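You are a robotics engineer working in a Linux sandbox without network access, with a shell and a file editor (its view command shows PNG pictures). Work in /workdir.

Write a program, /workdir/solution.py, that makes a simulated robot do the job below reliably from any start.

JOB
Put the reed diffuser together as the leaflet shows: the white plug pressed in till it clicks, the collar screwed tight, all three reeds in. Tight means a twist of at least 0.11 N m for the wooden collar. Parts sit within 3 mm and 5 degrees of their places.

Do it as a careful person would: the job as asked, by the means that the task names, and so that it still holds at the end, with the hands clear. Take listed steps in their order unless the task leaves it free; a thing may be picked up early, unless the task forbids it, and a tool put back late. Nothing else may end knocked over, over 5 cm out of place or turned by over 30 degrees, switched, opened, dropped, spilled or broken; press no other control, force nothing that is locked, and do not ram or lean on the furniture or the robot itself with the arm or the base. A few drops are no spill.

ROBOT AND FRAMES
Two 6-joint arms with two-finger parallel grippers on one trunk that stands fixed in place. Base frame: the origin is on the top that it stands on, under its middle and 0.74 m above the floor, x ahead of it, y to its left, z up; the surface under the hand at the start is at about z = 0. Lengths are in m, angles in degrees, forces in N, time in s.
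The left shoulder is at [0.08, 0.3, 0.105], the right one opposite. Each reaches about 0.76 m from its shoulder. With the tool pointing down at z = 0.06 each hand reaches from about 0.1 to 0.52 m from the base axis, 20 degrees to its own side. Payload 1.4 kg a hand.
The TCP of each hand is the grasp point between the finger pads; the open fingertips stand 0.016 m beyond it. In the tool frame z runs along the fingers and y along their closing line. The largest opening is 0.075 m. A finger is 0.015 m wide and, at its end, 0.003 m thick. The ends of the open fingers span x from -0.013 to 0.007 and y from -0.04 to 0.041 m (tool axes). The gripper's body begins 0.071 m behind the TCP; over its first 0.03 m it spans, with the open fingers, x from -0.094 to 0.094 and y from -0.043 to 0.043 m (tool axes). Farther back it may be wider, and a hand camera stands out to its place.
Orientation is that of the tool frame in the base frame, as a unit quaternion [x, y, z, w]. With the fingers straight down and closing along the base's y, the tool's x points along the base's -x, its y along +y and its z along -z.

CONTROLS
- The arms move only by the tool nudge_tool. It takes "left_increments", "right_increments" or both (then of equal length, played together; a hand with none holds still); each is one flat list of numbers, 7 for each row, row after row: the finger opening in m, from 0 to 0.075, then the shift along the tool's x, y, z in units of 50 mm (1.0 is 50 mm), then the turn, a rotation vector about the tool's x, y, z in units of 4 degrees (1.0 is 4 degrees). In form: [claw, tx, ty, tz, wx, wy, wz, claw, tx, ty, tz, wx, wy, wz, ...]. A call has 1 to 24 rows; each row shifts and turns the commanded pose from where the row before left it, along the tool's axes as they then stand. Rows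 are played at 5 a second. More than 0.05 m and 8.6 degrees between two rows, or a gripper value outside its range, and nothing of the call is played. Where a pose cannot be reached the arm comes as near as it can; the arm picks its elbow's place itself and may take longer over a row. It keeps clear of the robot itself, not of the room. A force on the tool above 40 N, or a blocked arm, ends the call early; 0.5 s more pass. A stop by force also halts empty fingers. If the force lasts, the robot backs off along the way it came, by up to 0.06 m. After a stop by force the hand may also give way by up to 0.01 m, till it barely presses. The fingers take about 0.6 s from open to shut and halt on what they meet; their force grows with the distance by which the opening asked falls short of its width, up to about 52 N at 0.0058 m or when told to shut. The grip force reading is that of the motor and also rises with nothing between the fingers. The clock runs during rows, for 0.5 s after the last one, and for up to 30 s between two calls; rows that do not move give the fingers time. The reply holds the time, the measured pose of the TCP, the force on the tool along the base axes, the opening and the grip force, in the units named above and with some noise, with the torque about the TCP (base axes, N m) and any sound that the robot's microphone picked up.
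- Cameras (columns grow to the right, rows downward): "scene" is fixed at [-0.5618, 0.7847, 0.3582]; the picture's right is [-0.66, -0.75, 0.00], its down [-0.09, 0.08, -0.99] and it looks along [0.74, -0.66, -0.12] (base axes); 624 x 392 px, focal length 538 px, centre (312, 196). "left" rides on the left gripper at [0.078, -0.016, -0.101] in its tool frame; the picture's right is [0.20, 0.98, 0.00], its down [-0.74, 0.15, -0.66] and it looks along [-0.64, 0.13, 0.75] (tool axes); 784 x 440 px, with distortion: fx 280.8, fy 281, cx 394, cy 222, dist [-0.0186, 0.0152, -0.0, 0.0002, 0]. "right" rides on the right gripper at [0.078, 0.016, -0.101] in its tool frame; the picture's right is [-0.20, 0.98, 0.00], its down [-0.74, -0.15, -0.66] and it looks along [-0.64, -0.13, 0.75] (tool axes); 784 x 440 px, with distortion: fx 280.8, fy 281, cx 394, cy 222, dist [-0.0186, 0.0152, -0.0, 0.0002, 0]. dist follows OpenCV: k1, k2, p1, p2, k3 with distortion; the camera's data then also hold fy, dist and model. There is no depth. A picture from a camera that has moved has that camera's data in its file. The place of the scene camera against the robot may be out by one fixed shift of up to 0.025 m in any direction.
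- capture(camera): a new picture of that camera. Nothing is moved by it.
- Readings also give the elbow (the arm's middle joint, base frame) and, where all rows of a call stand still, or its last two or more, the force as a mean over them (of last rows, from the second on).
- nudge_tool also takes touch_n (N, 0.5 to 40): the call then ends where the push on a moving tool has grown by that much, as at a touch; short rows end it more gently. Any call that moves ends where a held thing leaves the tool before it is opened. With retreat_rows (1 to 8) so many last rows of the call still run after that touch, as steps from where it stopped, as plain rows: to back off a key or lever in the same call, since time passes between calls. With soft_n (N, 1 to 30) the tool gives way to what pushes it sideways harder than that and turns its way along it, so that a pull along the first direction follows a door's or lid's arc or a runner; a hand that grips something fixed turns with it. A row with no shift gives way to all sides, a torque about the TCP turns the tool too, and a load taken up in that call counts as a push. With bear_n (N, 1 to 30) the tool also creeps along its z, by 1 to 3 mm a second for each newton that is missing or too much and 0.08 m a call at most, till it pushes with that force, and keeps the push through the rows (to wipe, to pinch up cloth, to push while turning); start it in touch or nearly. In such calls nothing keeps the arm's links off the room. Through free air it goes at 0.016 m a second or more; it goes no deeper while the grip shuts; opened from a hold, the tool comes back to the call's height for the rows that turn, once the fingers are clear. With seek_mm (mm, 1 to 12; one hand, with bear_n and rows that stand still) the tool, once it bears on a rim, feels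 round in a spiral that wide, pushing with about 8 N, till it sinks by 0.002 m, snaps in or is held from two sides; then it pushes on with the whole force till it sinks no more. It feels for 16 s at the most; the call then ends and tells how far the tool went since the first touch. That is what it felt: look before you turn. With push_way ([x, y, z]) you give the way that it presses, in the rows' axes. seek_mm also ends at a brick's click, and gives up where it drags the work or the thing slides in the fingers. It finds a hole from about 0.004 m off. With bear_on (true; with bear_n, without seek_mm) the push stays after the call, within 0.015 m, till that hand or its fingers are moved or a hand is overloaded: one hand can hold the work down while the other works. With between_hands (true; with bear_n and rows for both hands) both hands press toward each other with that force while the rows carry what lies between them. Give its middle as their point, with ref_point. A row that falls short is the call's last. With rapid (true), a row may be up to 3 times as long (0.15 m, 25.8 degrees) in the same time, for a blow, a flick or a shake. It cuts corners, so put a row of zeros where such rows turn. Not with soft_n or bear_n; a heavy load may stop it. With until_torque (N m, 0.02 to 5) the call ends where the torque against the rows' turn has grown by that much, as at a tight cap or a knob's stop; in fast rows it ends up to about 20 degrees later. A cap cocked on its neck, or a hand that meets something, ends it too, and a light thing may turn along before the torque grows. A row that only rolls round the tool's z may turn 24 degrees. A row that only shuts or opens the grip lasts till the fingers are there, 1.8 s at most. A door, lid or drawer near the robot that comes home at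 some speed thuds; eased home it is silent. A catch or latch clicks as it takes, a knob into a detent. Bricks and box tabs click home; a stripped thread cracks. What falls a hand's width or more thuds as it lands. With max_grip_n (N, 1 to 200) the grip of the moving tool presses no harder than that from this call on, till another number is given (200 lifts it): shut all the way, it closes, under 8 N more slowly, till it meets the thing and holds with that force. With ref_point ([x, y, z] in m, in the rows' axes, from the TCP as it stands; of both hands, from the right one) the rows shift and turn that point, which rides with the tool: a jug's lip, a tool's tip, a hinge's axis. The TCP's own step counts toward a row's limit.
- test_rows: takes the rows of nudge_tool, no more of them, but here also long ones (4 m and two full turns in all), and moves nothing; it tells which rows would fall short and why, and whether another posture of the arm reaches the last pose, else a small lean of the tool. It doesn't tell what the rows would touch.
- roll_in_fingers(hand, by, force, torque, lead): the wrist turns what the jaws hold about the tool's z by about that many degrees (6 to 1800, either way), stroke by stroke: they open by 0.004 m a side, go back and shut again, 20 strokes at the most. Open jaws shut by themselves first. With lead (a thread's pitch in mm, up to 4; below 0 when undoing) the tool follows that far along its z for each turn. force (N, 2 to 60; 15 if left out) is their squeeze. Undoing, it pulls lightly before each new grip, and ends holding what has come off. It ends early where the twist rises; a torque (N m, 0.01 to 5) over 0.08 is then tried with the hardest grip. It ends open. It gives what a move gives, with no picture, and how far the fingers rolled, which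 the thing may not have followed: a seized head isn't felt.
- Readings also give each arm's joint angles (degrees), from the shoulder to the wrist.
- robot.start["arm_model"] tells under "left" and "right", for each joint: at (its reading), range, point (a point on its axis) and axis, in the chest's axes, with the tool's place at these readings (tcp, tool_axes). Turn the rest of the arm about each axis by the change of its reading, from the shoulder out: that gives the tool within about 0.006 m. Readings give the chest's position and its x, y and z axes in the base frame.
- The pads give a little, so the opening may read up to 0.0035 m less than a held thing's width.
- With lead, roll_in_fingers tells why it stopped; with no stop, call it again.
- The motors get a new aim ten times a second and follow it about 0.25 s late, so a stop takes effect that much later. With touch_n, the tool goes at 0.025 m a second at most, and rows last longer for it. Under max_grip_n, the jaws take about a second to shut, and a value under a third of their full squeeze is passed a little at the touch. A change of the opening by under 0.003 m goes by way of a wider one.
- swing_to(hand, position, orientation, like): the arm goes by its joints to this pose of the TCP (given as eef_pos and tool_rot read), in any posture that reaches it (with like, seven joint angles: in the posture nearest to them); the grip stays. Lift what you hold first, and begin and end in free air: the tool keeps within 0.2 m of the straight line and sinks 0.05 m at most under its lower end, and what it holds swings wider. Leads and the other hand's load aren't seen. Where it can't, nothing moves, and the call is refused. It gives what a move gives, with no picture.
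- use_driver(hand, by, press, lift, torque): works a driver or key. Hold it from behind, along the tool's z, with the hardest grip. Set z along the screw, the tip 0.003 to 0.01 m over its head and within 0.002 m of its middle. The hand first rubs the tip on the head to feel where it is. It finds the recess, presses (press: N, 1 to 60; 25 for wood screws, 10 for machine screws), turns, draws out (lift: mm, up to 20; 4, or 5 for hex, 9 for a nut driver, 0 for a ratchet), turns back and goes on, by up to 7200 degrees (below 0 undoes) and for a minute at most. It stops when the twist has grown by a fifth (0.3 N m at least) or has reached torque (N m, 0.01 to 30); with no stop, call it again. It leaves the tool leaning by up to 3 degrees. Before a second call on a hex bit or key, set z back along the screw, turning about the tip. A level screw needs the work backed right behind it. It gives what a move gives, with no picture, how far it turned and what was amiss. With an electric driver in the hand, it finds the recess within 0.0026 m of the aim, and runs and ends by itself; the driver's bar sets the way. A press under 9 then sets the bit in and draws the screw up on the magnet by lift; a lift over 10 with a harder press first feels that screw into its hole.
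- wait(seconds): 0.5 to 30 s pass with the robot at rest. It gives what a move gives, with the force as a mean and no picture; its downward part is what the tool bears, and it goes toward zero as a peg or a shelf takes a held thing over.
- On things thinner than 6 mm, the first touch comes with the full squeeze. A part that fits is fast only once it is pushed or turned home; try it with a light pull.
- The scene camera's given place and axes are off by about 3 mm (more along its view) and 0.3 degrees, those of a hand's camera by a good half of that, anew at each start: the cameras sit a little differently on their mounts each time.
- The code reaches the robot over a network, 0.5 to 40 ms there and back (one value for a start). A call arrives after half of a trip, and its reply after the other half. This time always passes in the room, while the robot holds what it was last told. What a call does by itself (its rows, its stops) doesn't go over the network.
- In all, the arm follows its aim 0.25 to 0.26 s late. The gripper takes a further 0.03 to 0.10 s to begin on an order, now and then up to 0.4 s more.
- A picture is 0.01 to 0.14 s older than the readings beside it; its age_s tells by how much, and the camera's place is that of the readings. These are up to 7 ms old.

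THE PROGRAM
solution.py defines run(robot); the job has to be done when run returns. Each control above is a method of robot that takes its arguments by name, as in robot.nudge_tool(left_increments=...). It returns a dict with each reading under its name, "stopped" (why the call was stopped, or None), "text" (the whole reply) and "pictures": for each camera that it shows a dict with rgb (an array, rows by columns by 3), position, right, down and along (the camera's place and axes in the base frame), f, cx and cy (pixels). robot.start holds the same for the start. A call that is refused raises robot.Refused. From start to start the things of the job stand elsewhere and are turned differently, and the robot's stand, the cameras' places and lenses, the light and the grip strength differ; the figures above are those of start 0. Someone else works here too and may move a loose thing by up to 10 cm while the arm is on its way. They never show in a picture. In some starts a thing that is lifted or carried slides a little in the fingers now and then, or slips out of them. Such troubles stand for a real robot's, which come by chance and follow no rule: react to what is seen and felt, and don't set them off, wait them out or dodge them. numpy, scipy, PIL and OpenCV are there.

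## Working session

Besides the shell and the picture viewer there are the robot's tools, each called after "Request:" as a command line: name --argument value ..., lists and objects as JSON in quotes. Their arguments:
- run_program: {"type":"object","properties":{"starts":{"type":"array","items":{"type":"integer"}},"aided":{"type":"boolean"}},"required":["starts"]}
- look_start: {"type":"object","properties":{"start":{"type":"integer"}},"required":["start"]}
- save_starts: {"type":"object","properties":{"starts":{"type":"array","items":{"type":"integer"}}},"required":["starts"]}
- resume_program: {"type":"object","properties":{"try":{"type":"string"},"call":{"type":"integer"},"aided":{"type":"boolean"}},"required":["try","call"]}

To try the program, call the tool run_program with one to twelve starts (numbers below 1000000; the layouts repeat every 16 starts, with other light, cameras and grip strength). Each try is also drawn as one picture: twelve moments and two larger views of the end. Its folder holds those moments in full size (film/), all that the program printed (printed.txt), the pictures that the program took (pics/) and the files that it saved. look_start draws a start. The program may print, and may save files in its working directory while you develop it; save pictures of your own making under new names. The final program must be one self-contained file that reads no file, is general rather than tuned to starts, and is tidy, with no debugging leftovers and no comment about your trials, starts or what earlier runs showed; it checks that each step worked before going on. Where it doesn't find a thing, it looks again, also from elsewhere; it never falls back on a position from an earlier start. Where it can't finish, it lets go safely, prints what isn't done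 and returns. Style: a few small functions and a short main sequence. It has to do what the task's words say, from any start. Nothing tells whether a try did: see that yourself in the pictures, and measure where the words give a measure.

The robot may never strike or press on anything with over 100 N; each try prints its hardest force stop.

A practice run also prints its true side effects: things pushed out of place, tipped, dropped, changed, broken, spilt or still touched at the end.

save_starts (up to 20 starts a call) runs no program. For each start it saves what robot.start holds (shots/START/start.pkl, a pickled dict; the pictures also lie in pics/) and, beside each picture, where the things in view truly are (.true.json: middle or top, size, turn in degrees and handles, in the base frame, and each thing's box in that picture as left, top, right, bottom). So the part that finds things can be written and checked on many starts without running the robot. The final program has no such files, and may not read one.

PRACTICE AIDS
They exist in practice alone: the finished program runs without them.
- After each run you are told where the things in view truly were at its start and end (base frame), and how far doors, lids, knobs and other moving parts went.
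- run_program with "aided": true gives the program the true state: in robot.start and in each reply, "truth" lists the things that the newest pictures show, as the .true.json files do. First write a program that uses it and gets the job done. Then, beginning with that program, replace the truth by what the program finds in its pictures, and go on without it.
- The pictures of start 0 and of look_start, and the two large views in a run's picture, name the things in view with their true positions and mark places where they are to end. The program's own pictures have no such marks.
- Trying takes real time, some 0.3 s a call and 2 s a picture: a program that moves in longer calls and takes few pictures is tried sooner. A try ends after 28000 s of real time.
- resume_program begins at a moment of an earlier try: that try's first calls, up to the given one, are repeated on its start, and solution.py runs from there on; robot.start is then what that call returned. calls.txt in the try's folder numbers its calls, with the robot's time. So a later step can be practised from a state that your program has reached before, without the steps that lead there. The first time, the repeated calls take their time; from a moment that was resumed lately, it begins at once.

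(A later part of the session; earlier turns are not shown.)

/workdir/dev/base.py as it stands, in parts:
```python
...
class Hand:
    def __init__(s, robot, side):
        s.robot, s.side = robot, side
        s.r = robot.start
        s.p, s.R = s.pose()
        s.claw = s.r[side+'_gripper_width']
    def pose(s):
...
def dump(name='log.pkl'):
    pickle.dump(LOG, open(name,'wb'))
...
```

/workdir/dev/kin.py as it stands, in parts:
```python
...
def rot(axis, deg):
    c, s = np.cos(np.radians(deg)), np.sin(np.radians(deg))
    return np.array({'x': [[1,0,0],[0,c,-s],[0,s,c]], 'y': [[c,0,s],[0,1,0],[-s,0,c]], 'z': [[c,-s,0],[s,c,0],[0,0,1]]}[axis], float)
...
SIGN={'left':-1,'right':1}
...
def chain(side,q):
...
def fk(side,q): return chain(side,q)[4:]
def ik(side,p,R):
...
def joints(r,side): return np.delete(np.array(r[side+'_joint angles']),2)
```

Request:
run_program --starts '[0,9,5]' --aided true

```text
start 0: the program ran to its end; ended at 168 s after 137 calls; force stops 0; side effects: none; picture: runs/003_start0/film.png
truly, at the start (base frame, m): diffuser bottle middle [0.249, -0.041, 0.05], turned -148.0 degrees; diffuser reed middle [0.268, -0.198, 0.097], turned -70.0 degrees; diffuser reed middle [0.318, -0.233, 0.097], turned -70.0 degrees; diffuser reed middle [0.369, -0.267, 0.097], turned -70.0 degrees; neck plug middle [0.427, -0.069, 0.01], turned 149.0 degrees; wooden collar middle [0.424, 0.019, 0.015], turned 163.0 degrees; reed board middle [0.316, -0.232, 0.02], turned -70.0 degrees; collar board middle [0.29, 0.129, 0.005], turned -106.0 degrees; diffuser leaflet middle [0.575, -0.035, 0.133], turned -90.0 degrees
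truly, at the end (base frame, m): diffuser bottle middle [0.249, -0.041, 0.05], turned -148.0 degrees; diffuser reed middle [0.268, -0.198, 0.097], turned -70.0 degrees; diffuser reed middle [0.318, -0.233, 0.097], turned -70.0 degrees; diffuser reed middle [0.369, -0.267, 0.097], turned -70.0 degrees; neck plug middle [0.427, -0.069, 0.01], turned 149.0 degrees; reed board middle [0.316, -0.232, 0.02], turned -70.0 degrees; collar board middle [0.29, 0.129, 0.005], turned -106.0 degrees
ght t 108.6 cmd [ 0.2807 -0.0397  0.2548] err mm [ 0.   0.3 -0.1] deg [ 0.    0.04 -0.2 ] F [1.3, 0.8, 2.1] q [ 59.8  -7.   89.   69.9  95.4 -94.8] w 0.075
right t 115.9 cmd [ 0.2676 -0.0472  0.2909] err mm [-0.8  0.  -0.5] deg [-0.05 -0.08  0.25] F [-2.9, -0.4, -3.6] q [32.1 -7.6 85.5 71.  66.7 72.7] w 0.075
right t 121.0 cmd [ 0.2994 -0.2514  0.2302] err mm [0.8 1.1 0. ] deg [ 0.25 -0.04 -0.16] F [-0.5, 1.0, 0.0] q [ 16.8 -18.2  97.1  79.1  83.3 -70.1] w 0.075
right t 124.1 cmd [ 0.3201 -0.1312  0.3535] err mm [-1.  -0.5 -1.2] deg [-0.03 -0.01  0.12] F [0.9, -1.8, -3.2] q [ 56.1 -13.7  82.3  73.5 120.1 -90.3] w 0.075
right t 126.5 cmd [ 0.2794 -0.121   0.2462] err mm [ 0.1 -0.   0.5] deg [ 0.13 -0.02  0.15] F [0.8, 0.4, 2.3] q [ 66.   -6.5  94.8  81.5 124.2 -71.2] w 0.075
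right t 129.5 cmd [ 0.2851 -0.1587  0.2341] err mm [ 0.6 -0.8 -0.8] deg [-0.5  -0.25  0.06] F [0.5, 0.4, -0.7] q [ 49.3  -8.5  91.5  79.1 108.2 -40.8] w 0.075
right t 134.5 cmd [ 0.2117 -0.0117  0.3707] err mm [-0.1 -0.4 -0.7] deg [-0.01 -0.09  0.21] F [-1.5, 0.3, -2.0] q [40.3  0.  61.1 84.5 58.5 67.8] w 0.075
right t 137.3 cmd [ 0.3056 -0.0384  0.2371] err mm [-1.1 -0.4 -0.1] deg [0.16 0.05 0.25] F [1.3, 0.2, 1.6] q [29.3  1.4 87.7 70.2 65.8 86. ] w 0.075
right t 139.5 cmd [ 0.3447 -0.1335  0.2468] err mm [-0.2 -0.1 -1.3] deg [ 0.09  0.08 -0.31] F [-2.2, 1.1, -2.3] q [11.6 -2.1 88.  73.  65.9 71. ] w 0.075
right t 145.6 cmd [ 0.3153 -0.2393  0.2719] err mm [-0.4  0.5 -0.4] deg [ 0.06  0.05 -0.27] F [1.7, -0.9, 1.6] q [ 20.  -22.8  95.4  75.3  85.1 -86.5] w 0.075
right t 150.0 cmd [ 0.2528 -0.1515  0.2372] err mm [ 1.  -0.7 -0.4] deg [-0.16 -0.31 -0.06] F [1.0, 0.2, 3.0] q [ 24.7 -12.2  91.2  80.1  76.8  21.2] w 0.075
right t 154.8 cmd [ 0.332  -0.1113  0.3225] err mm [-0.7  0.3 -0.3] deg [0.27 0.14 0.02] F [1.1, 1.1, 3.4] q [ 50.2  -1.2  68.3  81.3 106.9 -68. ] w 0.075
right t 156.8 cmd [ 0.3476 -0.1093  0.2729] err mm [0.3 0.4 0.2] deg [-0.15 -0.12  0.34] F [-0.4, 1.5, 2.4] q [ 49.6  -2.8  83.3  67.4 111.7 -56. ] w 0.075
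right t 159.6 cmd [ 0.3187 -0.3119  0.3076] err mm [ 0.3  0.1 -0.3] deg [ 0.16 -0.02 -0.01] F [1.1, 1.6, 3.6] q [ 21.2 -22.3  92.6  79.1 112.7 -89.9] w 0.075
right t 162.1 cmd [ 0.3215 -0.1833  0.2842] err mm [0.1 0.2 0.2] deg [0.04 0.13 0.27] F [-1.9, -3.1, -3.8] q [ 47.6  -8.7  86.1  79.9 119.2 -59.3] w 0.075
right t 166.7 cmd [ 0.2681 -0.3367  0.3064] err mm [ 0.5 -1.   0.4] deg [-0.12  0.08 -0.06] F [0.1, 0.9, 0.9] q [-10.3 -24.8  84.8  80.1  89.9  -0.3] w 0.075

start 9: the program crashed; ended at 8 s after 12 calls; force stops 0; side effects: none; picture: runs/003_start9/film.png
truly, at the start (base frame, m): diffuser bottle middle [0.199, 0.036, 0.05], turned 112.0 degrees; diffuser reed middle [0.285, -0.108, 0.097], turned -91.0 degrees; diffuser reed middle [0.318, -0.159, 0.097], turned -91.0 degrees; diffuser reed middle [0.352, -0.21, 0.097], turned -91.0 degrees; neck plug middle [0.319, 0.079, 0.01], turned 81.0 degrees; wooden collar middle [0.403, 0.006, 0.015], turned 14.0 degrees; collar board middle [0.297, 0.192, 0.005], turned -89.0 degrees; reed board middle [0.317, -0.158, 0.02], turned -91.0 degrees; diffuser leaflet middle [0.581, 0.024, 0.133], turned -90.0 degrees
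truly, at the end (base frame, m): diffuser bottle middle [0.199, 0.036, 0.05], turned 112.0 degrees; diffuser reed middle [0.285, -0.108, 0.097], turned -91.0 degrees; diffuser reed middle [0.318, -0.159, 0.097], turned -91.0 degrees; diffuser reed middle [0.352, -0.21, 0.097], turned -91.0 degrees; neck plug middle [0.319, 0.079, 0.01], turned 81.0 degrees; wooden collar middle [0.403, 0.006, 0.015], turned 14.0 degrees; reed board middle [0.317, -0.158, 0.02], turned -91.0 degrees; collar board middle [0.297, 0.192, 0.005], turned -89.0 degrees; diffuser leaflet middle [0.581, 0.024, 0.133], turned -90.0 degrees
left t 2.1 cmd [0.3982 0.2981 0.165 ] err mm [-0.5  0.7 -0.1] deg [0.11 0.32 0.01] F [5.6, 0.7, 2.9] q [ 0.2 18.2 73.4 80.7 90.1  0.2] w 0.0748
left t 3.4 cmd [0.3882 0.2981 0.27  ] err mm [ 0.2 -0.3 -0.6] deg [-0.11  0.34 -0.03] F [-2.1, -0.7, -3.1] q [ 0.4 -2.7 77.2 70.7 90.1  0.3] w 0.0748
left t 5.9 cmd [0.2681 0.3367 0.3064] err mm [ 0.6 -1.1 -1.6] deg [-0.07 -0.3  -0.02] F [0.4, 0.0, 1.0] q [ -9.7 -25.4  85.8  79.4  90.    0.3] w 0.0748
Traceback (most recent call last):
  File "solution.py", line 91, in run
    h.snap(); rise(h); h.snap(); h.goq(PARK); h.snap()
              ~~~~^^^
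  File "solution.py", line 81, in rise
    h.go(h.p+[0,0,0.03], rot('y',-8)@DOWN)
    ~~~~^^^^^^^^^^^^^^^^^^^^^^^^^^^^^^^^^^
  File "solution.py", line 66, in go
    return s.play(poses,**kw)
           ~~~~~~^^^^^^^^^^^^
  File "solution.py", line 54, in play
    s.r = s.robot.nudge_tool(**{s.side+'_increments':[float(v) for r in rows[i:i+24] for v in r]}, **kw)
          ~~~~~~~~~~~~~~~~~~^^^^^^^^^^^^^^^^^^^^^^^^^^^^^^^^^^^^^^^^^^^^^^^^^^^^^^^^^^^^^^^^^^^^^^^^^^^^
Refused: 0.0751 is not a number from 0 to 0.075

start 5: the program crashed; ended at 8 s after 12 calls; force stops 0; side effects: none; picture: runs/003_start5/film.png
truly, at the start (base frame, m): diffuser bottle middle [0.359, -0.012, 0.05], turned 10.0 degrees; diffuser reed middle [0.269, -0.106, 0.097], turned -82.0 degrees; diffuser reed middle [0.311, -0.15, 0.097], turned -82.0 degrees; diffuser reed middle [0.353, -0.195, 0.097], turned -82.0 degrees; neck plug middle [0.423, 0.066, 0.01], turned -9.0 degrees; wooden collar middle [0.297, 0.189, 0.024], turned 98.0 degrees; collar board middle [0.305, 0.198, 0.005], turned -67.0 degrees; reed board middle [0.309, -0.15, 0.02], turned -82.0 degrees; diffuser leaflet middle [0.595, -0.017, 0.133], turned -88.0 degrees
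truly, at the end (base frame, m): diffuser bottle middle [0.359, -0.012, 0.05], turned 10.0 degrees; diffuser reed middle [0.311, -0.15, 0.097], turned -82.0 degrees; diffuser reed middle [0.353, -0.195, 0.097], turned -82.0 degrees; neck plug middle [0.423, 0.066, 0.01], turned -9.0 degrees; wooden collar middle [0.297, 0.189, 0.024], turned 98.0 degrees; reed board middle [0.309, -0.15, 0.02], turned -82.0 degrees; collar board middle [0.305, 0.198, 0.005], turned -67.0 degrees; diffuser leaflet middle [0.595, -0.017, 0.133], turned -88.0 degrees
left t 2.0 cmd [0.3966 0.2978 0.1616] err mm [-0.2 -0.2 -0.6] deg [-0.12  0.32  0.11] F [-1.1, -0.1, -2.5] q [ 0.4 17.7 74.9 79.6 90.   0.4] w 0.075
left t 3.4 cmd [0.3866 0.2978 0.27  ] err mm [-0.7 -1.6 -2. ] deg [ 0.03  0.31 -0.11] F [-1.8, 0.2, -3.6] q [ 0.8 -3.3 78.1 70.5 90.3  0.5] w 0.075
left t 5.7 cmd [0.2681 0.3367 0.3064] err mm [ 1.8  0.5 -1.7] deg [ 0.07 -0.28  0.27] F [1.1, -1.5, 2.0] q [ -9.9 -25.2  85.8  79.2  90.3   0.3] w 0.075
Traceback (most recent call last):
  File "solution.py", line 91, in run
    h.snap(); rise(h); h.snap(); h.goq(PARK); h.snap()
              ~~~~^^^
  File "solution.py", line 81, in rise
    h.go(h.p+[0,0,0.03], rot('y',-8)@DOWN)
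    ~~~~^^^^^^^^^^^^^^^^^^^^^^^^^^^^^^^^^^
  File "solution.py", line 66, in go
    return s.play(poses,**kw)
           ~~~~~~^^^^^^^^^^^^
  File "solution.py", line 54, in play
    s.r = s.robot.nudge_tool(**{s.side+'_increments':[float(v) for r in rows[i:i+24] for v in r]}, **kw)
          ~~~~~~~~~~~~~~~~~~^^^^^^^^^^^^^^^^^^^^^^^^^^^^^^^^^^^^^^^^^^^^^^^^^^^^^^^^^^^^^^^^^^^^^^^^^^^^
Refused: 0.0751 is not a number from 0 to 0.075
```

```bash
cd /workdir; sed -i "s/s.claw = s.r\[side+'_gripper_width'\]/s.claw = 0.075/" dev/base.py; cat > /tmp/t.py <<'EOF'
import sys; sys.path.insert(0,'/workdir/dev')
from kin import *
log=pickle.load(open('/workdir/runs/003_start0/log.pkl','rb'))
ims=[r['pictures'][c]['rgb'] for _,c,r,w in log]
W=np.zeros((220*8,392*5,3),np.uint8)
for i,im in enumerate(ims[4:44]): W[220*(i//5):220*(i//5+1),392*(i%5):392*(i%5+1)]=cv2.resize(im,(392,220),interpolation=cv2.INTER_AREA)[::-1,::-1]
cv2.imwrite('/tmp/a.png',W[...,::-1])
for side in SIGN:
    a=np.array([r['pictures'][c]['rgb'].max(2) for _,c,r,w in log if c==side])
    m=(np.percentile(a,90,axis=0)<105).astype(np.uint8)
    m=cv2.morphologyEx(m,cv2.MORPH_CLOSE,np.ones((9,9)))
    cv2.imwrite(f'/workdir/dev/mask_{side}.png',m*255)
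print(log[3][3]['text'])
EOF
python3 /tmp/t.py
```

```text
t: 7.8
left_eef_pos: [0.2688, 0.3368, 0.3069]
left_tool_rot: [-0.08, 0.936, 0.029, 0.342]
left_contact_force: [1.6, -0.2, 1.7]
left_mean force: [0.74, -0.7, 1.84]
left_moment: [0.03, -0.01, -0.04]
left_gripper_width: 0.075
left_grip_force: 0.1
left_joint angles: [-10.0, -25.0, 0.0, 84.9, 79.9, 89.9, -0.2]
left_elbow: [-0.0291, 0.2841, 0.3433]
right_eef_pos: [0.3889, -0.2196, 0.1308]
right_tool_rot: [-0.001, 1.0, 0.001, 0.002]
right_contact_force: [0.3, 0.8, 0.3]
right_mean force: [0.14, 0.07, 0.15]
right_moment: [0.02, -0.01, 0.02]
right_gripper_width: 0.075
right_grip_force: 0.0
right_joint angles: [12.1, 24.6, 0.0, 73.2, 82.0, 89.9, 12.0]
right_elbow: [0.1868, -0.2736, 0.3457]
chest position: [0.0001, 0.0, 0.105]
chest axes: [[1.0, 0.0, 0.0], [0.0, 1.0, 0.0], [0.0, 0.0, 1.0]]
```

View /tmp/a.png

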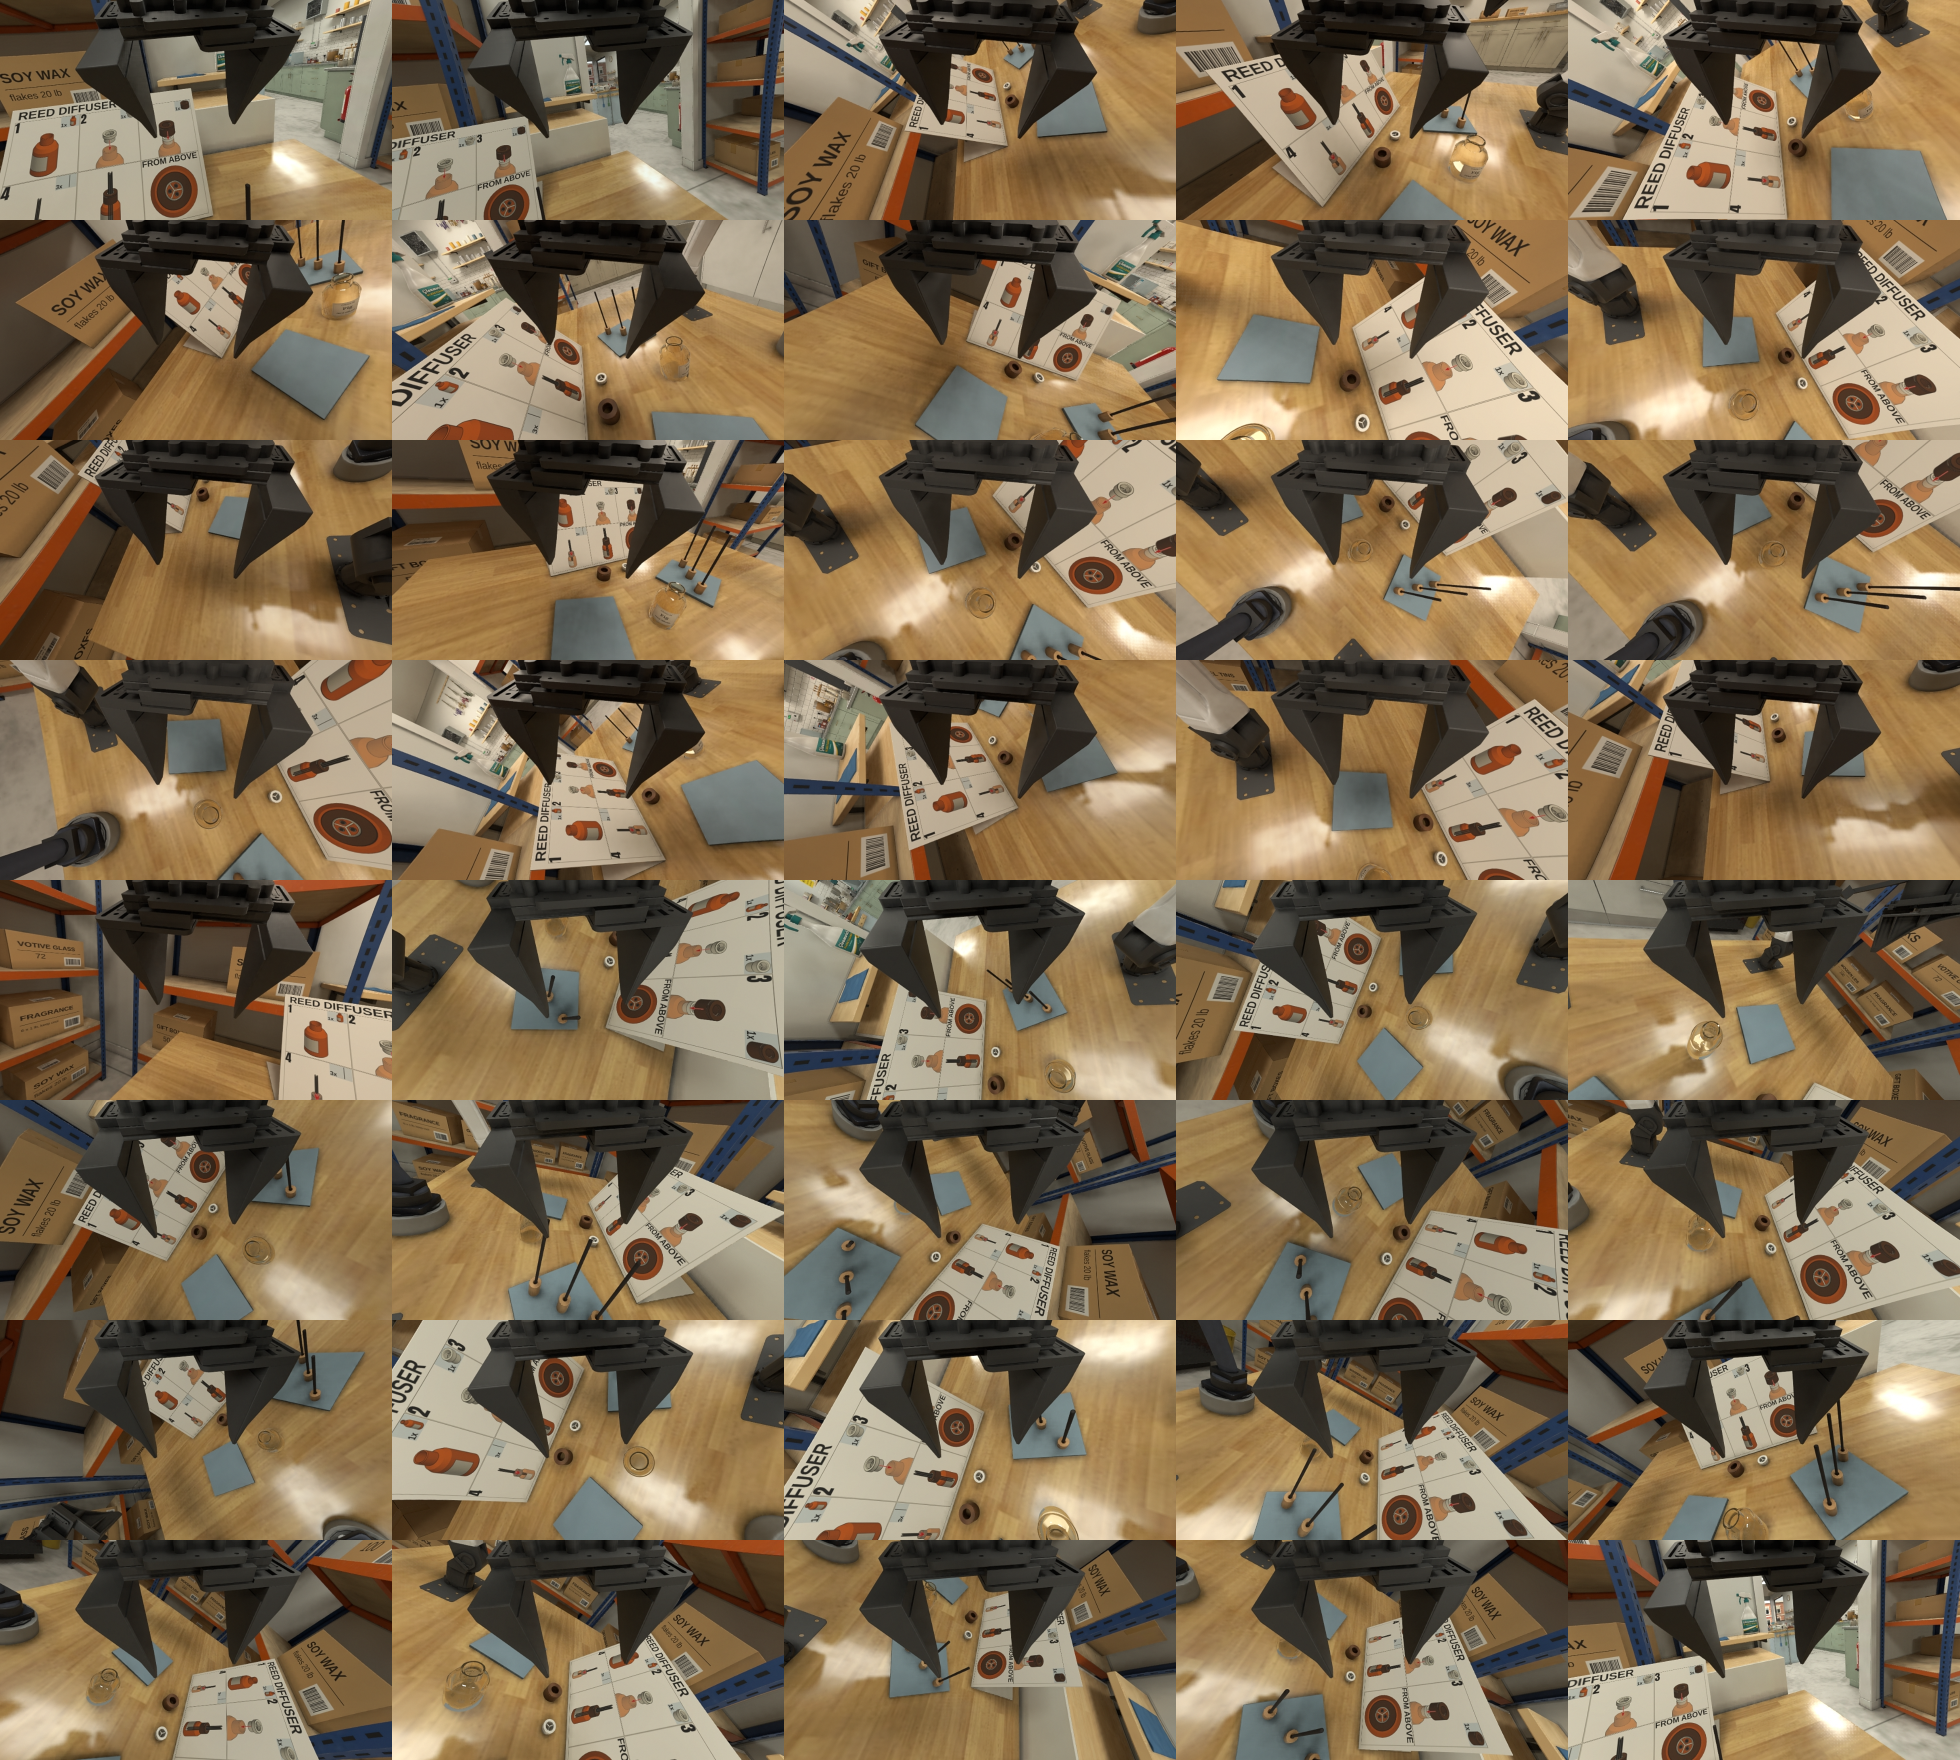

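```bash
cd /workdir; cat > dev/sfm.py <<'EOF'
import sys; sys.path.insert(0,'/workdir/dev')
from kin import *
from scipy.sparse import coo_matrix, bsr_matrix
from scipy.sparse.csgraph import connected_components
def K(p): return np.array([[p['f'],0,p['cx']],[0,p.get('fy',p['f']),p['cy']],[0,0,1]])
def norm(p,uv): return cv2.undistortPoints(np.asarray(uv,float).reshape(-1,1,2),K(p),np.asarray(p.get('dist',np.zeros(5)))).reshape(-1,2)
def campose(p):
    C=np.array([p['right'],p['down'],p['along']]).T
    return np.array(p['position']),Rot.from_matrix(C).as_matrix()
def load(run):
    log=pickle.load(open(f'/workdir/runs/{run}/log.pkl','rb')); V=[]
    for tag,c,r,w in log:
        p=r['pictures'][c]; pos,C=campose(p)
        V.append(dict(side=c,pic=p,pos=pos,C=C,q=joints(w,c) if c!='scene' else None,w=w,truth=r.get('truth'),tag=tag))
    return V
sift=cv2.SIFT_create(1500,contrastThreshold=0.015,enable_precise_upscale=True)
def feats(v):
    m=cv2.dilate(cv2.imread(f"/workdir/dev/mask_{v['side']}.png",0),np.ones((13,13)))
    kp,d=sift.detectAndCompute(cv2.cvtColor(v['pic']['rgb'],cv2.COLOR_RGB2GRAY),255-m)
    d=np.sqrt(d/d.sum(1,keepdims=True))
    v['uv']=np.array([k.pt for k in kp]); v['x']=norm(v['pic'],v['uv']); v['d']=d.astype(np.float32)
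def match(a,b):
    s=a['d']@b['d'].T; j=s.argmax(1); i=np.arange(len(j)); best=s[i,j]; mutual=s.argmax(0)[j]==i
    s[i,j]=-1; ok=mutual&((1-best)<0.64*(1-s.max(1)))
    return i[ok],j[ok]
def rays(v,x,pose=None):
    pos,C=pose or (v['pos'],v['C'])
    d=np.c_[x,np.ones(len(x))]@C.T
    return d/np.linalg.norm(d,axis=1,keepdims=True)
def tracks(V):
    for v in V: feats(v)
    off=np.cumsum([0]+[len(v['x']) for v in V]); E=[]
    for a in range(len(V)):
        for b in range(a):
            i,j=match(V[a],V[b])
            if len(i)<15: continue
            Em,inl=cv2.findEssentialMat(V[a]['x'][i],V[b]['x'][j],np.eye(3),cv2.USAC_MAGSAC,0.999,1.0/281)
            if Em is None or inl.sum()<15: continue
            inl=inl.ravel()>0; E.append(np.c_[off[a]+i[inl],off[b]+j[inl]])
    E=np.vstack(E); n,lab=connected_components(coo_matrix((np.ones(len(E)),(E[:,0],E[:,1])),(off[-1],)*2),directed=False)
    view=np.repeat(np.arange(len(V)),np.diff(off)); x=np.vstack([v['x'] for v in V])
    cnt=np.bincount(lab); uniq=np.bincount(np.unique(lab*1000+view)//1000); keep=(cnt[lab]>=3)&(cnt[lab]==uniq[lab])
    return view[keep],np.unique(lab[keep],return_inverse=True)[1],x[keep]
def triangulate(view,pt,x,P,C):
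    d=np.einsum('nij,nj->ni',C[view],np.c_[x,np.ones(len(x))]); d/=np.linalg.norm(d,axis=1,keepdims=True)
    A=np.eye(3)-d[:,:,None]*d[:,None]; n=pt.max()+1
    H=np.zeros((n,3,3)); g=np.zeros((n,3)); np.add.at(H,pt,A); np.add.at(g,pt,np.einsum('nij,nj->ni',A,P[view]))
    return np.linalg.solve(H+1e-9*np.eye(3),g[...,None])[...,0]
def skew(v):
    S=np.zeros(v.shape+(3,)); S[...,0,1],S[...,0,2],S[...,1,2]=-v[...,2],v[...,1],-v[...,0]
    return S-np.swapaxes(S,-1,-2)
def ba(view,pt,x,posefn,th,sig,X=None,scales=(20,10,5,3,2,1,1,1,.7,.7,.7,.7),plane=None,verbose=True):
    P,C=posefn(th); nv=len(P); n=pt.max()+1
    if X is None: X=triangulate(view,pt,x,P,C)
    for sc in scales:
        P,C=posefn(th); G=np.zeros((nv,6,len(th)))
        for k in range(len(th)):
            t=th.copy(); t[k]+=1e-4*sig[k]; P2,C2=posefn(t)
            G[:,:3,k]=(P2-P)/(1e-4*sig[k]); G[:,3:,k]=Rot.from_matrix(C2@np.swapaxes(C,1,2)).as_rotvec()/(1e-4*sig[k])
        G=G.reshape(nv*6,-1)
        D=X[pt]-P[view]; Y=np.einsum('nji,nj->ni',C[view],D); z=np.maximum(Y[:,2],1e-2)
        r=(Y[:,:2]/z[:,None]-x)*281; e=np.linalg.norm(r,axis=1); w=(Y[:,2]>0.05)/(1+(e/sc)**2)/0.4**2
        Jp=np.zeros((len(x),2,3)); Jp[:,0,0]=Jp[:,1,1]=281/z; Jp[:,:,2]=-281*Y[:,:2]/z[:,None]**2
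        JX=Jp@np.swapaxes(C[view],1,2); Jc=np.concatenate([-JX,JX@skew(D)],2)
        Hx=np.zeros((n,3,3))+np.eye(3)*25; gx=np.zeros((n,3)); np.add.at(Hx,pt,w[:,None,None]*np.swapaxes(JX,1,2)@JX); np.add.at(gx,pt,w[:,None]*np.einsum('nij,ni->nj',JX,r))
        if plane is not None:
            wp=plane/0.0005**2/(1+(X[:,2]/0.001/sc)**2); Hx[:,2,2]+=wp; gx[:,2]+=wp*X[:,2]
        Hc=np.zeros((nv,6,6)); gc=np.zeros((nv,6)); np.add.at(Hc,view,w[:,None,None]*np.swapaxes(Jc,1,2)@Jc); np.add.at(gc,view,w[:,None]*np.einsum('nij,ni->nj',Jc,r))
        B=np.zeros((nv,6,n,3)); B[view,:,pt,:]=w[:,None,None]*np.swapaxes(Jc,1,2)@JX; B=B.reshape(nv*6,n,3)
        Hi=np.linalg.inv(Hx); BH=np.einsum('anj,njk->ank',B,Hi).reshape(nv*6,-1); B=B.reshape(nv*6,-1)
        S=-BH@B.T
        for k in range(nv): S[6*k:6*k+6,6*k:6*k+6]+=Hc[k]
        g=gc.ravel()-BH@gx.ravel()
        Ht=G.T@S@G+np.diag(1/sig**2)
        dt=-np.linalg.solve(Ht,G.T@g+th/sig**2)
        X=X-np.einsum('nij,nj->ni',Hi,gx+(B.T@(G@dt)).reshape(n,3)); th=th+dt
    if verbose: print('median err',np.median(e).round(3),'inl',(e<1).mean().round(3),'n',len(e))
    return th,X,e,np.linalg.inv(Ht),S
EOF
cat > /tmp/t.py <<'EOF'
import sys; sys.path.insert(0,'/workdir/dev')
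from sfm import *
V=load('003_start0'); t=time.time()
view,pt,x=tracks(V); print(time.time()-t, np.bincount(view), pt.max())
P0=np.array([v['pos'] for v in V]); C0=np.array([v['C'] for v in V])
def free(th):
    t=th.reshape(-1,6); return P0+t[:,:3],Rot.from_rotvec(t[:,3:]).as_matrix()@C0
th,X,e,cov,S=ba(view,pt,x,free,np.zeros(len(V)*6),np.tile([.01]*3+[.06]*3,len(V)))
print(time.time()-t)
for i,v in enumerate(V):
    t=th.reshape(-1,6)[i]; print(i,v['side'][0],v['q'].round(0),(t[:3]*1000).round(1),np.degrees(t[3:]).round(2),(e[view==i]<1).sum())
pickle.dump((view,pt,x,th,X,e),open('/tmp/ba0.pkl','wb'))
near=(abs(X[:,2])<0.03)&(X[:,0]<0.46)&(X[:,0]>-0.1)&(abs(X[:,1])<0.5); print(near.sum(),np.histogram(X[near,2]*1000,np.arange(-30,30,3))[0])
EOF
python3 /tmp/t.py
```

```text
49.76082158088684 [ 48 172 177  74 244 162 200 155 204 172 150  95 206 307  89 138 183 150 155  98 184 176 159  92 178 109 157 268  92 228 203 219 168 262 163 159 149 264 151 246 283 112
 255 150] 1368
median err 0.299 inl 0.819 n 7606
52.50545883178711
0 l [ 0. 25. 75. 80. 90.  0.] [ 4.4 -4.5  1. ] [ 1.54  1.37 -0.48] 18
1 l [ 0. -3. 77. 71. 90.  0.] [-0.5 -2.  -2.1] [0.78 1.65 1.02] 140
2 l [-10. -25.  85.  80.  90.  -0.] [-2.5 -2.4 -4.4] [0.21 1.65 0.94] 139
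3 r [12. 25. 73. 82. 90. 12.] [-0.1 -4.2  3.4] [0.19 0.26 0.8 ] 60
4 r [ 17.  -2.  76.  72. 100.  14.] [-2.6 -2.9  3.1] [-0.83  0.44  1.09] 199
5 r [-10. -25.  85.  80.  90.   0.] [-4.3 -0.8  2.4] [-0.55 -0.2   1.08] 129
6 l [ 14. -19.  90.  69.  97. -93.] [ 1.4  1.1 -1.8] [0.85 1.2  0.91] 180
7 l [ 31.  14.  64.  84.  84. -40.] [2.2 2.4 2.8] [2.08 0.2  0.36] 132
8 l [ 51.   9.  66.  82. 115. -56.] [1.7 0.8 4.6] [ 1.79 -0.65  0.33] 166
9 l [ 27.  -8.  84.  83. 112. -43.] [1.9 0.3 2.2] [1.55 0.28 0.26] 147
10 l [ 38.  16.  59.  79.  84. -70.] [2.1 2.6 2.5] [2.01 0.18 0.65] 124
11 l [ 14. -11.  91.  83.  72.  14.] [ 2.6  1.1 -1.1] [1.94 1.19 0.16] 76
12 l [39. 14. 66. 74. 92. 95.] [ 1.3 -1.1 -5. ] [2.13 0.15 0.54] 167
13 l [48.  1. 73. 84. 84. 98.] [ 2.9  1.1 -5.9] [ 2.42 -0.42  0.55] 256
14 l [  5. -18.  97.  83. 106. -86.] [ 4.5 -2.4  1. ] [1.08 1.15 0.1 ] 81
15 l [ 38. -14.  92.  82.  90.   3.] [3.3 4.7 0.1] [ 2.08 -0.15  0.5 ] 115
16 l [38.  5. 82. 80. 65. 79.] [ 3.8 -0.1 -4.3] [2.67 0.01 0.26] 153
17 l [50.  9. 71. 79. 58. 87.] [ 2.9 -0.4 -5.3] [ 2.76 -0.51  0.36] 117
18 l [51. 10. 77. 81. 61. 83.] [ 4.   0.1 -4.4] [ 2.77 -0.67  0.14] 135
19 l [39. -1. 90. 76. 62. 99.] [ 3.5 -2.2 -5.2] [2.8  0.03 0.14] 69
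20 l [ 30.  -6.  76.  65.  98. -89.] [ 0.5  1.2 -1.3] [1.11 0.84 0.74] 155
21 l [ 43.  -6.  82.  73. 123. -89.] [ 1.1 -1.   2.8] [ 1.52 -0.21  0.45] 156
22 l [ 34. -15.  94.  82.  78.  91.] [ 2.6  1.  -6.2] [2.32 0.22 0.33] 111
23 l [ 18.  -1.  79.  81. 108. -89.] [ 3.5 -3.3  2.3] [1.39 0.73 0.17] 81
24 l [-10. -25.  85.  80.  90.  -0.] [-2.2 -2.  -3.9] [0.24 1.7  0.89] 139
25 r [ 32.  -3.  92.  81. 121. -88.] [-0.6 -0.3  0.8] [-0.4   0.83  0.72] 83
26 r [ 20. -18.  78.  83.  81.  93.] [-4.9  1.2  1.2] [-0.96 -0.12  1.21] 116
27 r [ 29. -10.  82.  77.  62.  83.] [-2.3 -0.7  0.5] [-0.64 -0.5   0.9 ] 219
28 r [ 60.  -7.  89.  70.  95. -95.] [-1.1  1.7 -1. ] [-1.29 -0.06  0.99] 66
29 r [32. -8. 85. 71. 67. 73.] [-3.1 -0.8 -0.3] [-0.82 -0.44  1.19] 190
30 r [ 17. -18.  97.  79.  83. -70.] [-1.2  0.3  3.3] [-0.42 -0.36  1.15] 167
31 r [ 56. -14.  82.  74. 120. -90.] [-1.8  4.8  0.9] [-1.87  0.1   1.14] 181
32 r [ 66.  -6.  95.  82. 124. -71.] [-0.9  2.6 -0.9] [-1.71  0.7   0.64] 124
33 r [ 49.  -8.  91.  79. 108. -41.] [-1.1  1.2  1.8] [-1.25  0.47  1.1 ] 225
34 r [40.  0. 61. 84. 58. 68.] [-3.4  0.6 -1.1] [-0.8  -0.69  1.17] 131
35 r [29.  2. 88. 70. 66. 86.] [-1.6 -2.5  0.4] [-0.36 -0.18  1.04] 120
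36 r [12. -2. 88. 73. 66. 71.] [-2.7 -3.   2.3] [-0.25 -0.42  0.96] 119
37 r [ 20. -23.  95.  75.  85. -86.] [-1.9  0.4  3.3] [-0.67 -0.36  0.98] 240
38 r [ 25. -12.  91.  80.  77.  21.] [-1.5 -1.9  2. ] [-0.6  -0.24  0.91] 114
39 r [ 50.  -1.  68.  81. 107. -68.] [-1.   2.5  1.5] [-1.46  0.14  1.03] 215
40 r [ 50.  -3.  83.  68. 112. -56.] [-0.9  2.2  1.7] [-1.67  0.23  1.3 ] 243
41 r [ 21. -22.  92.  79. 113. -90.] [-2.6  3.1  2.7] [-0.77  0.29  1.15] 81
42 r [ 48.  -9.  86.  80. 119. -59.] [-1.5  2.3  1.6] [-1.39  0.54  1.04] 226
43 r [-10. -25.  85.  80.  90.  -0.] [-4.6 -0.9  2.1] [-0.56 -0.23  1.23] 121
264 [ 0  1  0  0  1  3  5  5 15 54 79 47 18 13  2  4  9  1  3]
```

```bash
cd /workdir; cat >> dev/sfm.py <<'EOF'
def torques(side,q):
    sh,el,w4,w,p,R=chain(side,q); s=SIGN[side]; Y=rot('z',s*q[0]); P=Y@rot('y',q[1]+q[2]+q[3])
    axes=[np.array([0,0,s]),Y[:,1],Y[:,1],Y[:,1],s*P[:,0],s*R[:,2]]; org=[sh,sh,el,w4,w,w]
    masses=[(1,1.47,(sh+el)/2),(2,0.98,(el+w4)/2),(3,0.47,(w4+w)/2+P[:,0]*-0.01),(4,0.4,w+R[:,2]*0.01),(5,0.6,w+R@[0.0,0,0.08])]
    return np.array([sum(m*axes[j]@np.cross(c-org[j],[0,0,-9.81]) for k,m,c in masses if k>=j) for j in range(6)])
def prep(V):
    for v in V:
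        p,R=fk(v['side'],v['q'])
        w=v['w']; pm=np.array(w[v['side']+'_eef_pos']); Rm=Rot.from_quat(w[v['side']+'_tool_rot']).as_matrix()
        v['m']=(Rm.T@(v['pos']-pm),Rm.T@v['C'])
    M={s:(np.mean([v['m'][0] for v in V if v['side']==s],0),Rot.from_matrix([v['m'][1] for v in V if v['side']==s]).mean().as_matrix()) for s in SIGN if any(v['side']==s for v in V)}
    for v in V:
        t,Rc=M[v['side']]; R=v['C']@Rc.T; v['qc']=ik(v['side'],v['pos']-R@t,R); v['tau']=torques(v['side'],v['q'])
    return M
EOF
cat > /tmp/t.py <<'EOF'
import sys; sys.path.insert(0,'/workdir/dev')
from sfm import *
V=load('003_start0'); view,pt,x,th,X,e=pickle.load(open('/tmp/ba0.pkl','rb'))
M=prep(V); print({s:(m[0],Rot.from_matrix(m[1]).as_rotvec(degrees=True)) for s,m in M.items()})
print('qc-q',np.array([v['qc']-v['q'] for v in V]).std(0),np.array([v['qc']-v['q'] for v in V]).mean(0))
print('tau',np.array([v['tau'] for v in V]).min(0),np.array([v['tau'] for v in V]).max(0))
ok=e<1.5; cnt=np.bincount(pt[ok],minlength=len(X)); ok&=cnt[pt]>=3
view,x=view[ok],x[ok]; u,pt=np.unique(pt[ok],return_inverse=True); X=X[u]
def model(th):
    P,C=[],[]
    for i,v in enumerate(V):
        t=th[:18] if v['side']=='left' else th[18:36]
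        dq=t[:6]+t[6:12]*v['tau']+(th[36+6*i:42+6*i] if len(th)>36 else 0)
        p,R=fk(v['side'],v['qc']+dq); m,Rc=M[v['side']]
        P.append(p+R@(m+t[12:15])); C.append(R@Rot.from_rotvec(t[15:18],degrees=True).as_matrix()@Rc)
    return np.array(P),np.array(C)
sig=np.tile([2.]*6+[1e-6,.3,.3,1,1,1]+[.002]*3+[.3]*3,2)
th,X,e,cov,S=ba(view,pt,x,model,np.zeros(36),sig,scales=(20,10,5,2,1,1,.7,.7))
print(th.reshape(6,6)*np.array([[1]*6,[1]*6,[1000]*3+[1]*3]*2)); print(np.sqrt(np.diag(cov)).reshape(6,6)*np.array([[1]*6,[1]*6,[1000]*3+[1]*3]*2))
print([np.median(e[view==i]).round(1).item() for i in range(len(V))])
th,X,e,cov,S=ba(view,pt,x,model,np.r_[th,np.zeros(6*len(V))],np.r_[sig,[.1]*6*len(V)],X=X,scales=(2,1,.7,.7))
print(th[:36].reshape(6,6)*np.array([[1]*6,[1]*6,[1000]*3+[1]*3]*2))
d=th[36:].reshape(-1,6); print(d.std(0))
for i in range(0,len(V)): print(i,V[i]['q'].round(0),d[i].round(2),np.sign(V[i]['q']-V[i-1]['q']).astype(int),V[i]['tau'][4].round(2))
near=(abs(X[:,2])<0.03)&(X[:,0]<0.46)&(X[:,0]>-0.1)&(abs(X[:,1])<0.5); print(near.sum(),np.histogram(X[near,2]*1000,np.arange(-10,11,1))[0])
EOF
python3 /tmp/t.py
```

```text
{'left': (array([ 0.0775, -0.016 , -0.1013]), array([-34.341 , -27.9474,  74.6565])), 'right': (array([ 0.0777,  0.016 , -0.102 ]), array([-29.4981, -36.2455,  96.7795]))}
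qc-q [0.0604 0.0804 0.1194 0.0819 0.052  0.0543] [-0.0261  0.1291 -0.175   0.0641 -0.0244 -0.0326]
tau [ 0.      0.9534  4.3564  0.051  -0.2822 -0.    ] [0.     8.3362 5.2209 1.0255 0.2483 0.    ]
median err 0.55 inl 0.761 n 6261
[[-0.2408  0.2891 -0.9261  2.636   2.2041  0.6296]
 [ 0.      0.0249  0.0526  0.1769  1.1854  0.    ]
 [ 1.4675  1.2165 -3.578  -0.0549 -0.1169 -0.0815]
 [ 0.5377  0.824  -1.9338  0.9044 -1.3192 -1.3702]
 [ 0.      0.0165  0.1553  0.1225  0.9398  0.    ]
 [-0.4355  1.003  -0.2399  0.1452  0.1031 -0.0815]]
[[0.0118 0.0404 0.1391 0.0672 0.0076 0.2826]
 [0.     0.0019 0.0135 0.0177 0.0541 1.    ]
 [0.0938 0.6088 0.1782 0.0066 0.0092 0.2825]
 [0.0117 0.0376 0.1278 0.0667 0.0073 0.2829]
 [0.     0.0021 0.0106 0.0205 0.0584 1.    ]
 [0.116  0.6003 0.1786 0.0062 0.0121 0.2828]]
[0.4, 1.1, 0.3, 0.3, 0.5, 0.5, 0.6, 0.3, 0.3, 0.5, 0.3, 0.9, 0.4, 0.4, 0.3, 0.5, 0.6, 0.6, 0.3, 0.7, 1.2, 0.4, 0.4, 0.5, 0.3, 0.6, 0.5, 1.0, 0.5, 0.6, 0.6, 0.5, 0.8, 0.7, 0.6, 0.5, 0.3, 0.7, 0.9, 0.6, 1.6, 0.5, 0.5, 1.0]
median err 0.258 inl 0.956 n 6261
[[-0.2807  0.0588  0.2473  1.8577  2.0753  0.5672]
 [ 0.      0.0544 -0.0398  0.5056  0.8803  0.    ]
 [ 1.3862  0.9637 -3.4453 -0.1631 -0.1181 -0.0675]
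 [ 0.4732  0.3456 -0.162   0.0164 -1.2838 -1.3657]
 [ 0.      0.0569  0.0235  0.3323  0.7182  0.    ]
 [-0.3203  0.9438 -0.999   0.1509  0.0891 -0.0779]]
[0.0942 0.0441 0.0492 0.0327 0.0577 0.0441]
0 [ 0. 25. 75. 80. 90.  0.] [ 0.12  0.08  0.03 -0.05  0.11 -0.06] [ 1  1 -1  1 -1  1] 0.0
1 [ 0. -3. 77. 71. 90.  0.] [-0.08  0.01  0.02 -0.01  0.07  0.04] [ 1 -1  1 -1  1 -1] -0.0
2 [-10. -25.  85.  80.  90.  -0.] [ 0.1  -0.1   0.01  0.04  0.06 -0.06] [-1 -1  1  1 -1 -1] 0.0
3 [12. 25. 73. 82. 90. 12.] [-0.01 -0.04 -0.07  0.01 -0.06 -0.04] [ 1  1 -1  1  0  1] 0.0
4 [ 17.  -2.  76.  72. 100.  14.] [-0.15 -0.01 -0.02  0.01 -0.12 -0.02] [ 1 -1  1 -1  1  1] -0.07
5 [-10. -25.  85.  80.  90.   0.] [-0.03 -0.01  0.01 -0.01 -0.04  0.1 ] [-1 -1  1  1 -1 -1] -0.0
6 [ 14. -19.  90.  69.  97. -93.] [-0.17  0.1  -0.02 -0.01 -0.02  0.04] [ 1  1  1 -1  1 -1] -0.05
7 [ 31.  14.  64.  84.  84. -40.] [ 0.   -0.05  0.07 -0.01  0.05 -0.02] [ 1  1 -1  1 -1  1] 0.05
8 [ 51.   9.  66.  82. 115. -56.] [ 0.    0.04 -0.09  0.06 -0.07  0.06] [ 1 -1  1 -1  1 -1] -0.2
9 [ 27.  -8.  84.  83. 112. -43.] [ 0.    0.    0.04  0.01 -0.06  0.01] [-1 -1  1  1 -1  1] -0.17
10 [ 38.  16.  59.  79.  84. -70.] [ 0.   -0.02  0.07 -0.06  0.03  0.06] [ 1  1 -1 -1 -1 -1] 0.05
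11 [ 14. -11.  91.  83.  72.  14.] [ 0.15  0.12  0.01 -0.01  0.03 -0.06] [-1 -1  1  1 -1  1] 0.15
12 [39. 14. 66. 74. 92. 95.] [ 0.01 -0.05 -0.01 -0.1  -0.04 -0.01] [ 1  1 -1 -1  1  1] -0.02
13 [48.  1. 73. 84. 84. 98.] [-0.07  0.01 -0.06 -0.03  0.03 -0.01] [ 1 -1  1  1 -1  1] 0.05
14 [  5. -18.  97.  83. 106. -86.] [ 0.05  0.04  0.08  0.02  0.05 -0.04] [-1 -1  1 -1  1 -1] -0.13
15 [ 38. -14.  92.  82.  90.   3.] [-0.15  0.03 -0.01  0.02 -0.05 -0.05] [ 1  1 -1 -1 -1  1] -0.0
16 [38.  5. 82. 80. 65. 79.] [-0.15 -0.07  0.04  0.01 -0.01  0.  ] [ 1  1 -1 -1 -1  1] 0.21
17 [50.  9. 71. 79. 58. 87.] [ 0.01 -0.04 -0.03 -0.01 -0.04  0.01] [ 1  1 -1 -1 -1  1] 0.25
18 [51. 10. 77. 81. 61. 83.] [-0.11 -0.04 -0.05  0.03 -0.08  0.03] [ 1  1  1  1  1 -1] 0.24
19 [39. -1. 90. 76. 62. 99.] [ 0.06  0.03 -0.07  0.04  0.    0.08] [-1 -1  1 -1  1  1] 0.23
20 [ 30.  -6.  76.  65.  98. -89.] [ 0.07 -0.    0.01 -0.05 -0.13  0.07] [-1 -1 -1 -1  1 -1] -0.05
21 [ 43.  -6.  82.  73. 123. -89.] [-0.03  0.01 -0.06  0.03  0.    0.05] [ 1  1  1  1  1 -1] -0.24
22 [ 34. -15.  94.  82.  78.  91.] [-0.01 -0.05  0.04  0.01  0.04 -0.06] [-1 -1  1  1 -1  1] 0.1
23 [ 18.  -1.  79.  81. 108. -89.] [ 0.11  0.03  0.   -0.    0.    0.01] [-1  1 -1 -1  1 -1] -0.15
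24 [-10. -25.  85.  80.  90.  -0.] [ 0.06 -0.06 -0.03  0.05  0.03 -0.1 ] [-1 -1  1 -1 -1  1] -0.0
25 [ 32.  -3.  92.  81. 121. -88.] [-0.1  -0.01  0.01 -0.01 -0.03  0.05] [ 1  1  1  1  1 -1] -0.26
26 [ 20. -18.  78.  83.  81.  93.] [ 0.02 -0.01  0.01  0.02  0.05 -0.02] [-1 -1 -1  1 -1  1] 0.07
27 [ 29. -10.  82.  77.  62.  83.] [-0.09  0.03 -0.08  0.    0.07  0.04] [ 1  1  1 -1 -1 -1] 0.2
28 [ 60.  -7.  89.  70.  95. -95.] [-0.08 -0.    0.03  0.01  0.04  0.03] [ 1  1  1 -1  1 -1] -0.04
29 [32. -8. 85. 71. 67. 73.] [ 0.14 -0.   -0.02 -0.01  0.06 -0.02] [-1 -1 -1  1 -1  1] 0.17
30 [ 17. -18.  97.  79.  83. -70.] [ 0.09  0.01  0.03 -0.04 -0.03 -0.03] [-1 -1  1  1  1 -1] 0.06
31 [ 56. -14.  82.  74. 120. -90.] [ 0.01  0.04  0.03 -0.04  0.06 -0.03] [ 1  1 -1 -1  1 -1] -0.2
32 [ 66.  -6.  95.  82. 124. -71.] [-0.08  0.05  0.06  0.    0.07  0.01] [1 1 1 1 1 1] -0.28
33 [ 49.  -8.  91.  79. 108. -41.] [ 0.11  0.02  0.04 -0.   -0.   -0.05] [-1 -1 -1 -1 -1  1] -0.15
34 [40.  0. 61. 84. 58. 68.] [ 0.15 -0.06 -0.06  0.03  0.04 -0.05] [-1  1 -1  1 -1  1] 0.22
35 [29.  2. 88. 70. 66. 86.] [ 0.01 -0.02  0.    0.01 -0.04 -0.01] [-1  1  1 -1  1  1] 0.19
36 [12. -2. 88. 73. 66. 71.] [-0.05 -0.    0.   -0.02 -0.03 -0.01] [-1 -1  1  1  0 -1] 0.19
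37 [ 20. -23.  95.  75.  85. -86.] [-0.16 -0.01  0.06 -0.05 -0.06  0.01] [ 1 -1  1  1  1 -1] 0.04
38 [ 25. -12.  91.  80.  77.  21.] [-0.08 -0.02  0.    0.    0.09  0.01] [ 1  1 -1  1 -1  1] 0.11
39 [ 50.  -1.  68.  81. 107. -68.] [-0.08  0.03 -0.11  0.05  0.    0.01] [ 1  1 -1  1  1 -1] -0.13
40 [ 50.  -3.  83.  68. 112. -56.] [ 0.22  0.06 -0.1   0.05  0.05 -0.03] [-1 -1  1 -1  1  1] -0.16
41 [ 21. -22.  92.  79. 113. -90.] [ 0.08  0.02  0.05 -0.03 -0.07  0.05] [-1 -1  1  1  1 -1] -0.17
42 [ 48.  -9.  86.  80. 119. -59.] [ 0.08 -0.02  0.06 -0.    0.04 -0.01] [ 1  1 -1  1  1  1] -0.23
43 [-10. -25.  85.  80.  90.  -0.] [ 0.01 -0.07  0.05  0.01 -0.1   0.01] [-1 -1 -1  1 -1  1] 0.0
254 [ 2  2  1  5  0  9 13 19 25 33 28 19 16 14 13 12  4  5  3  1]
```

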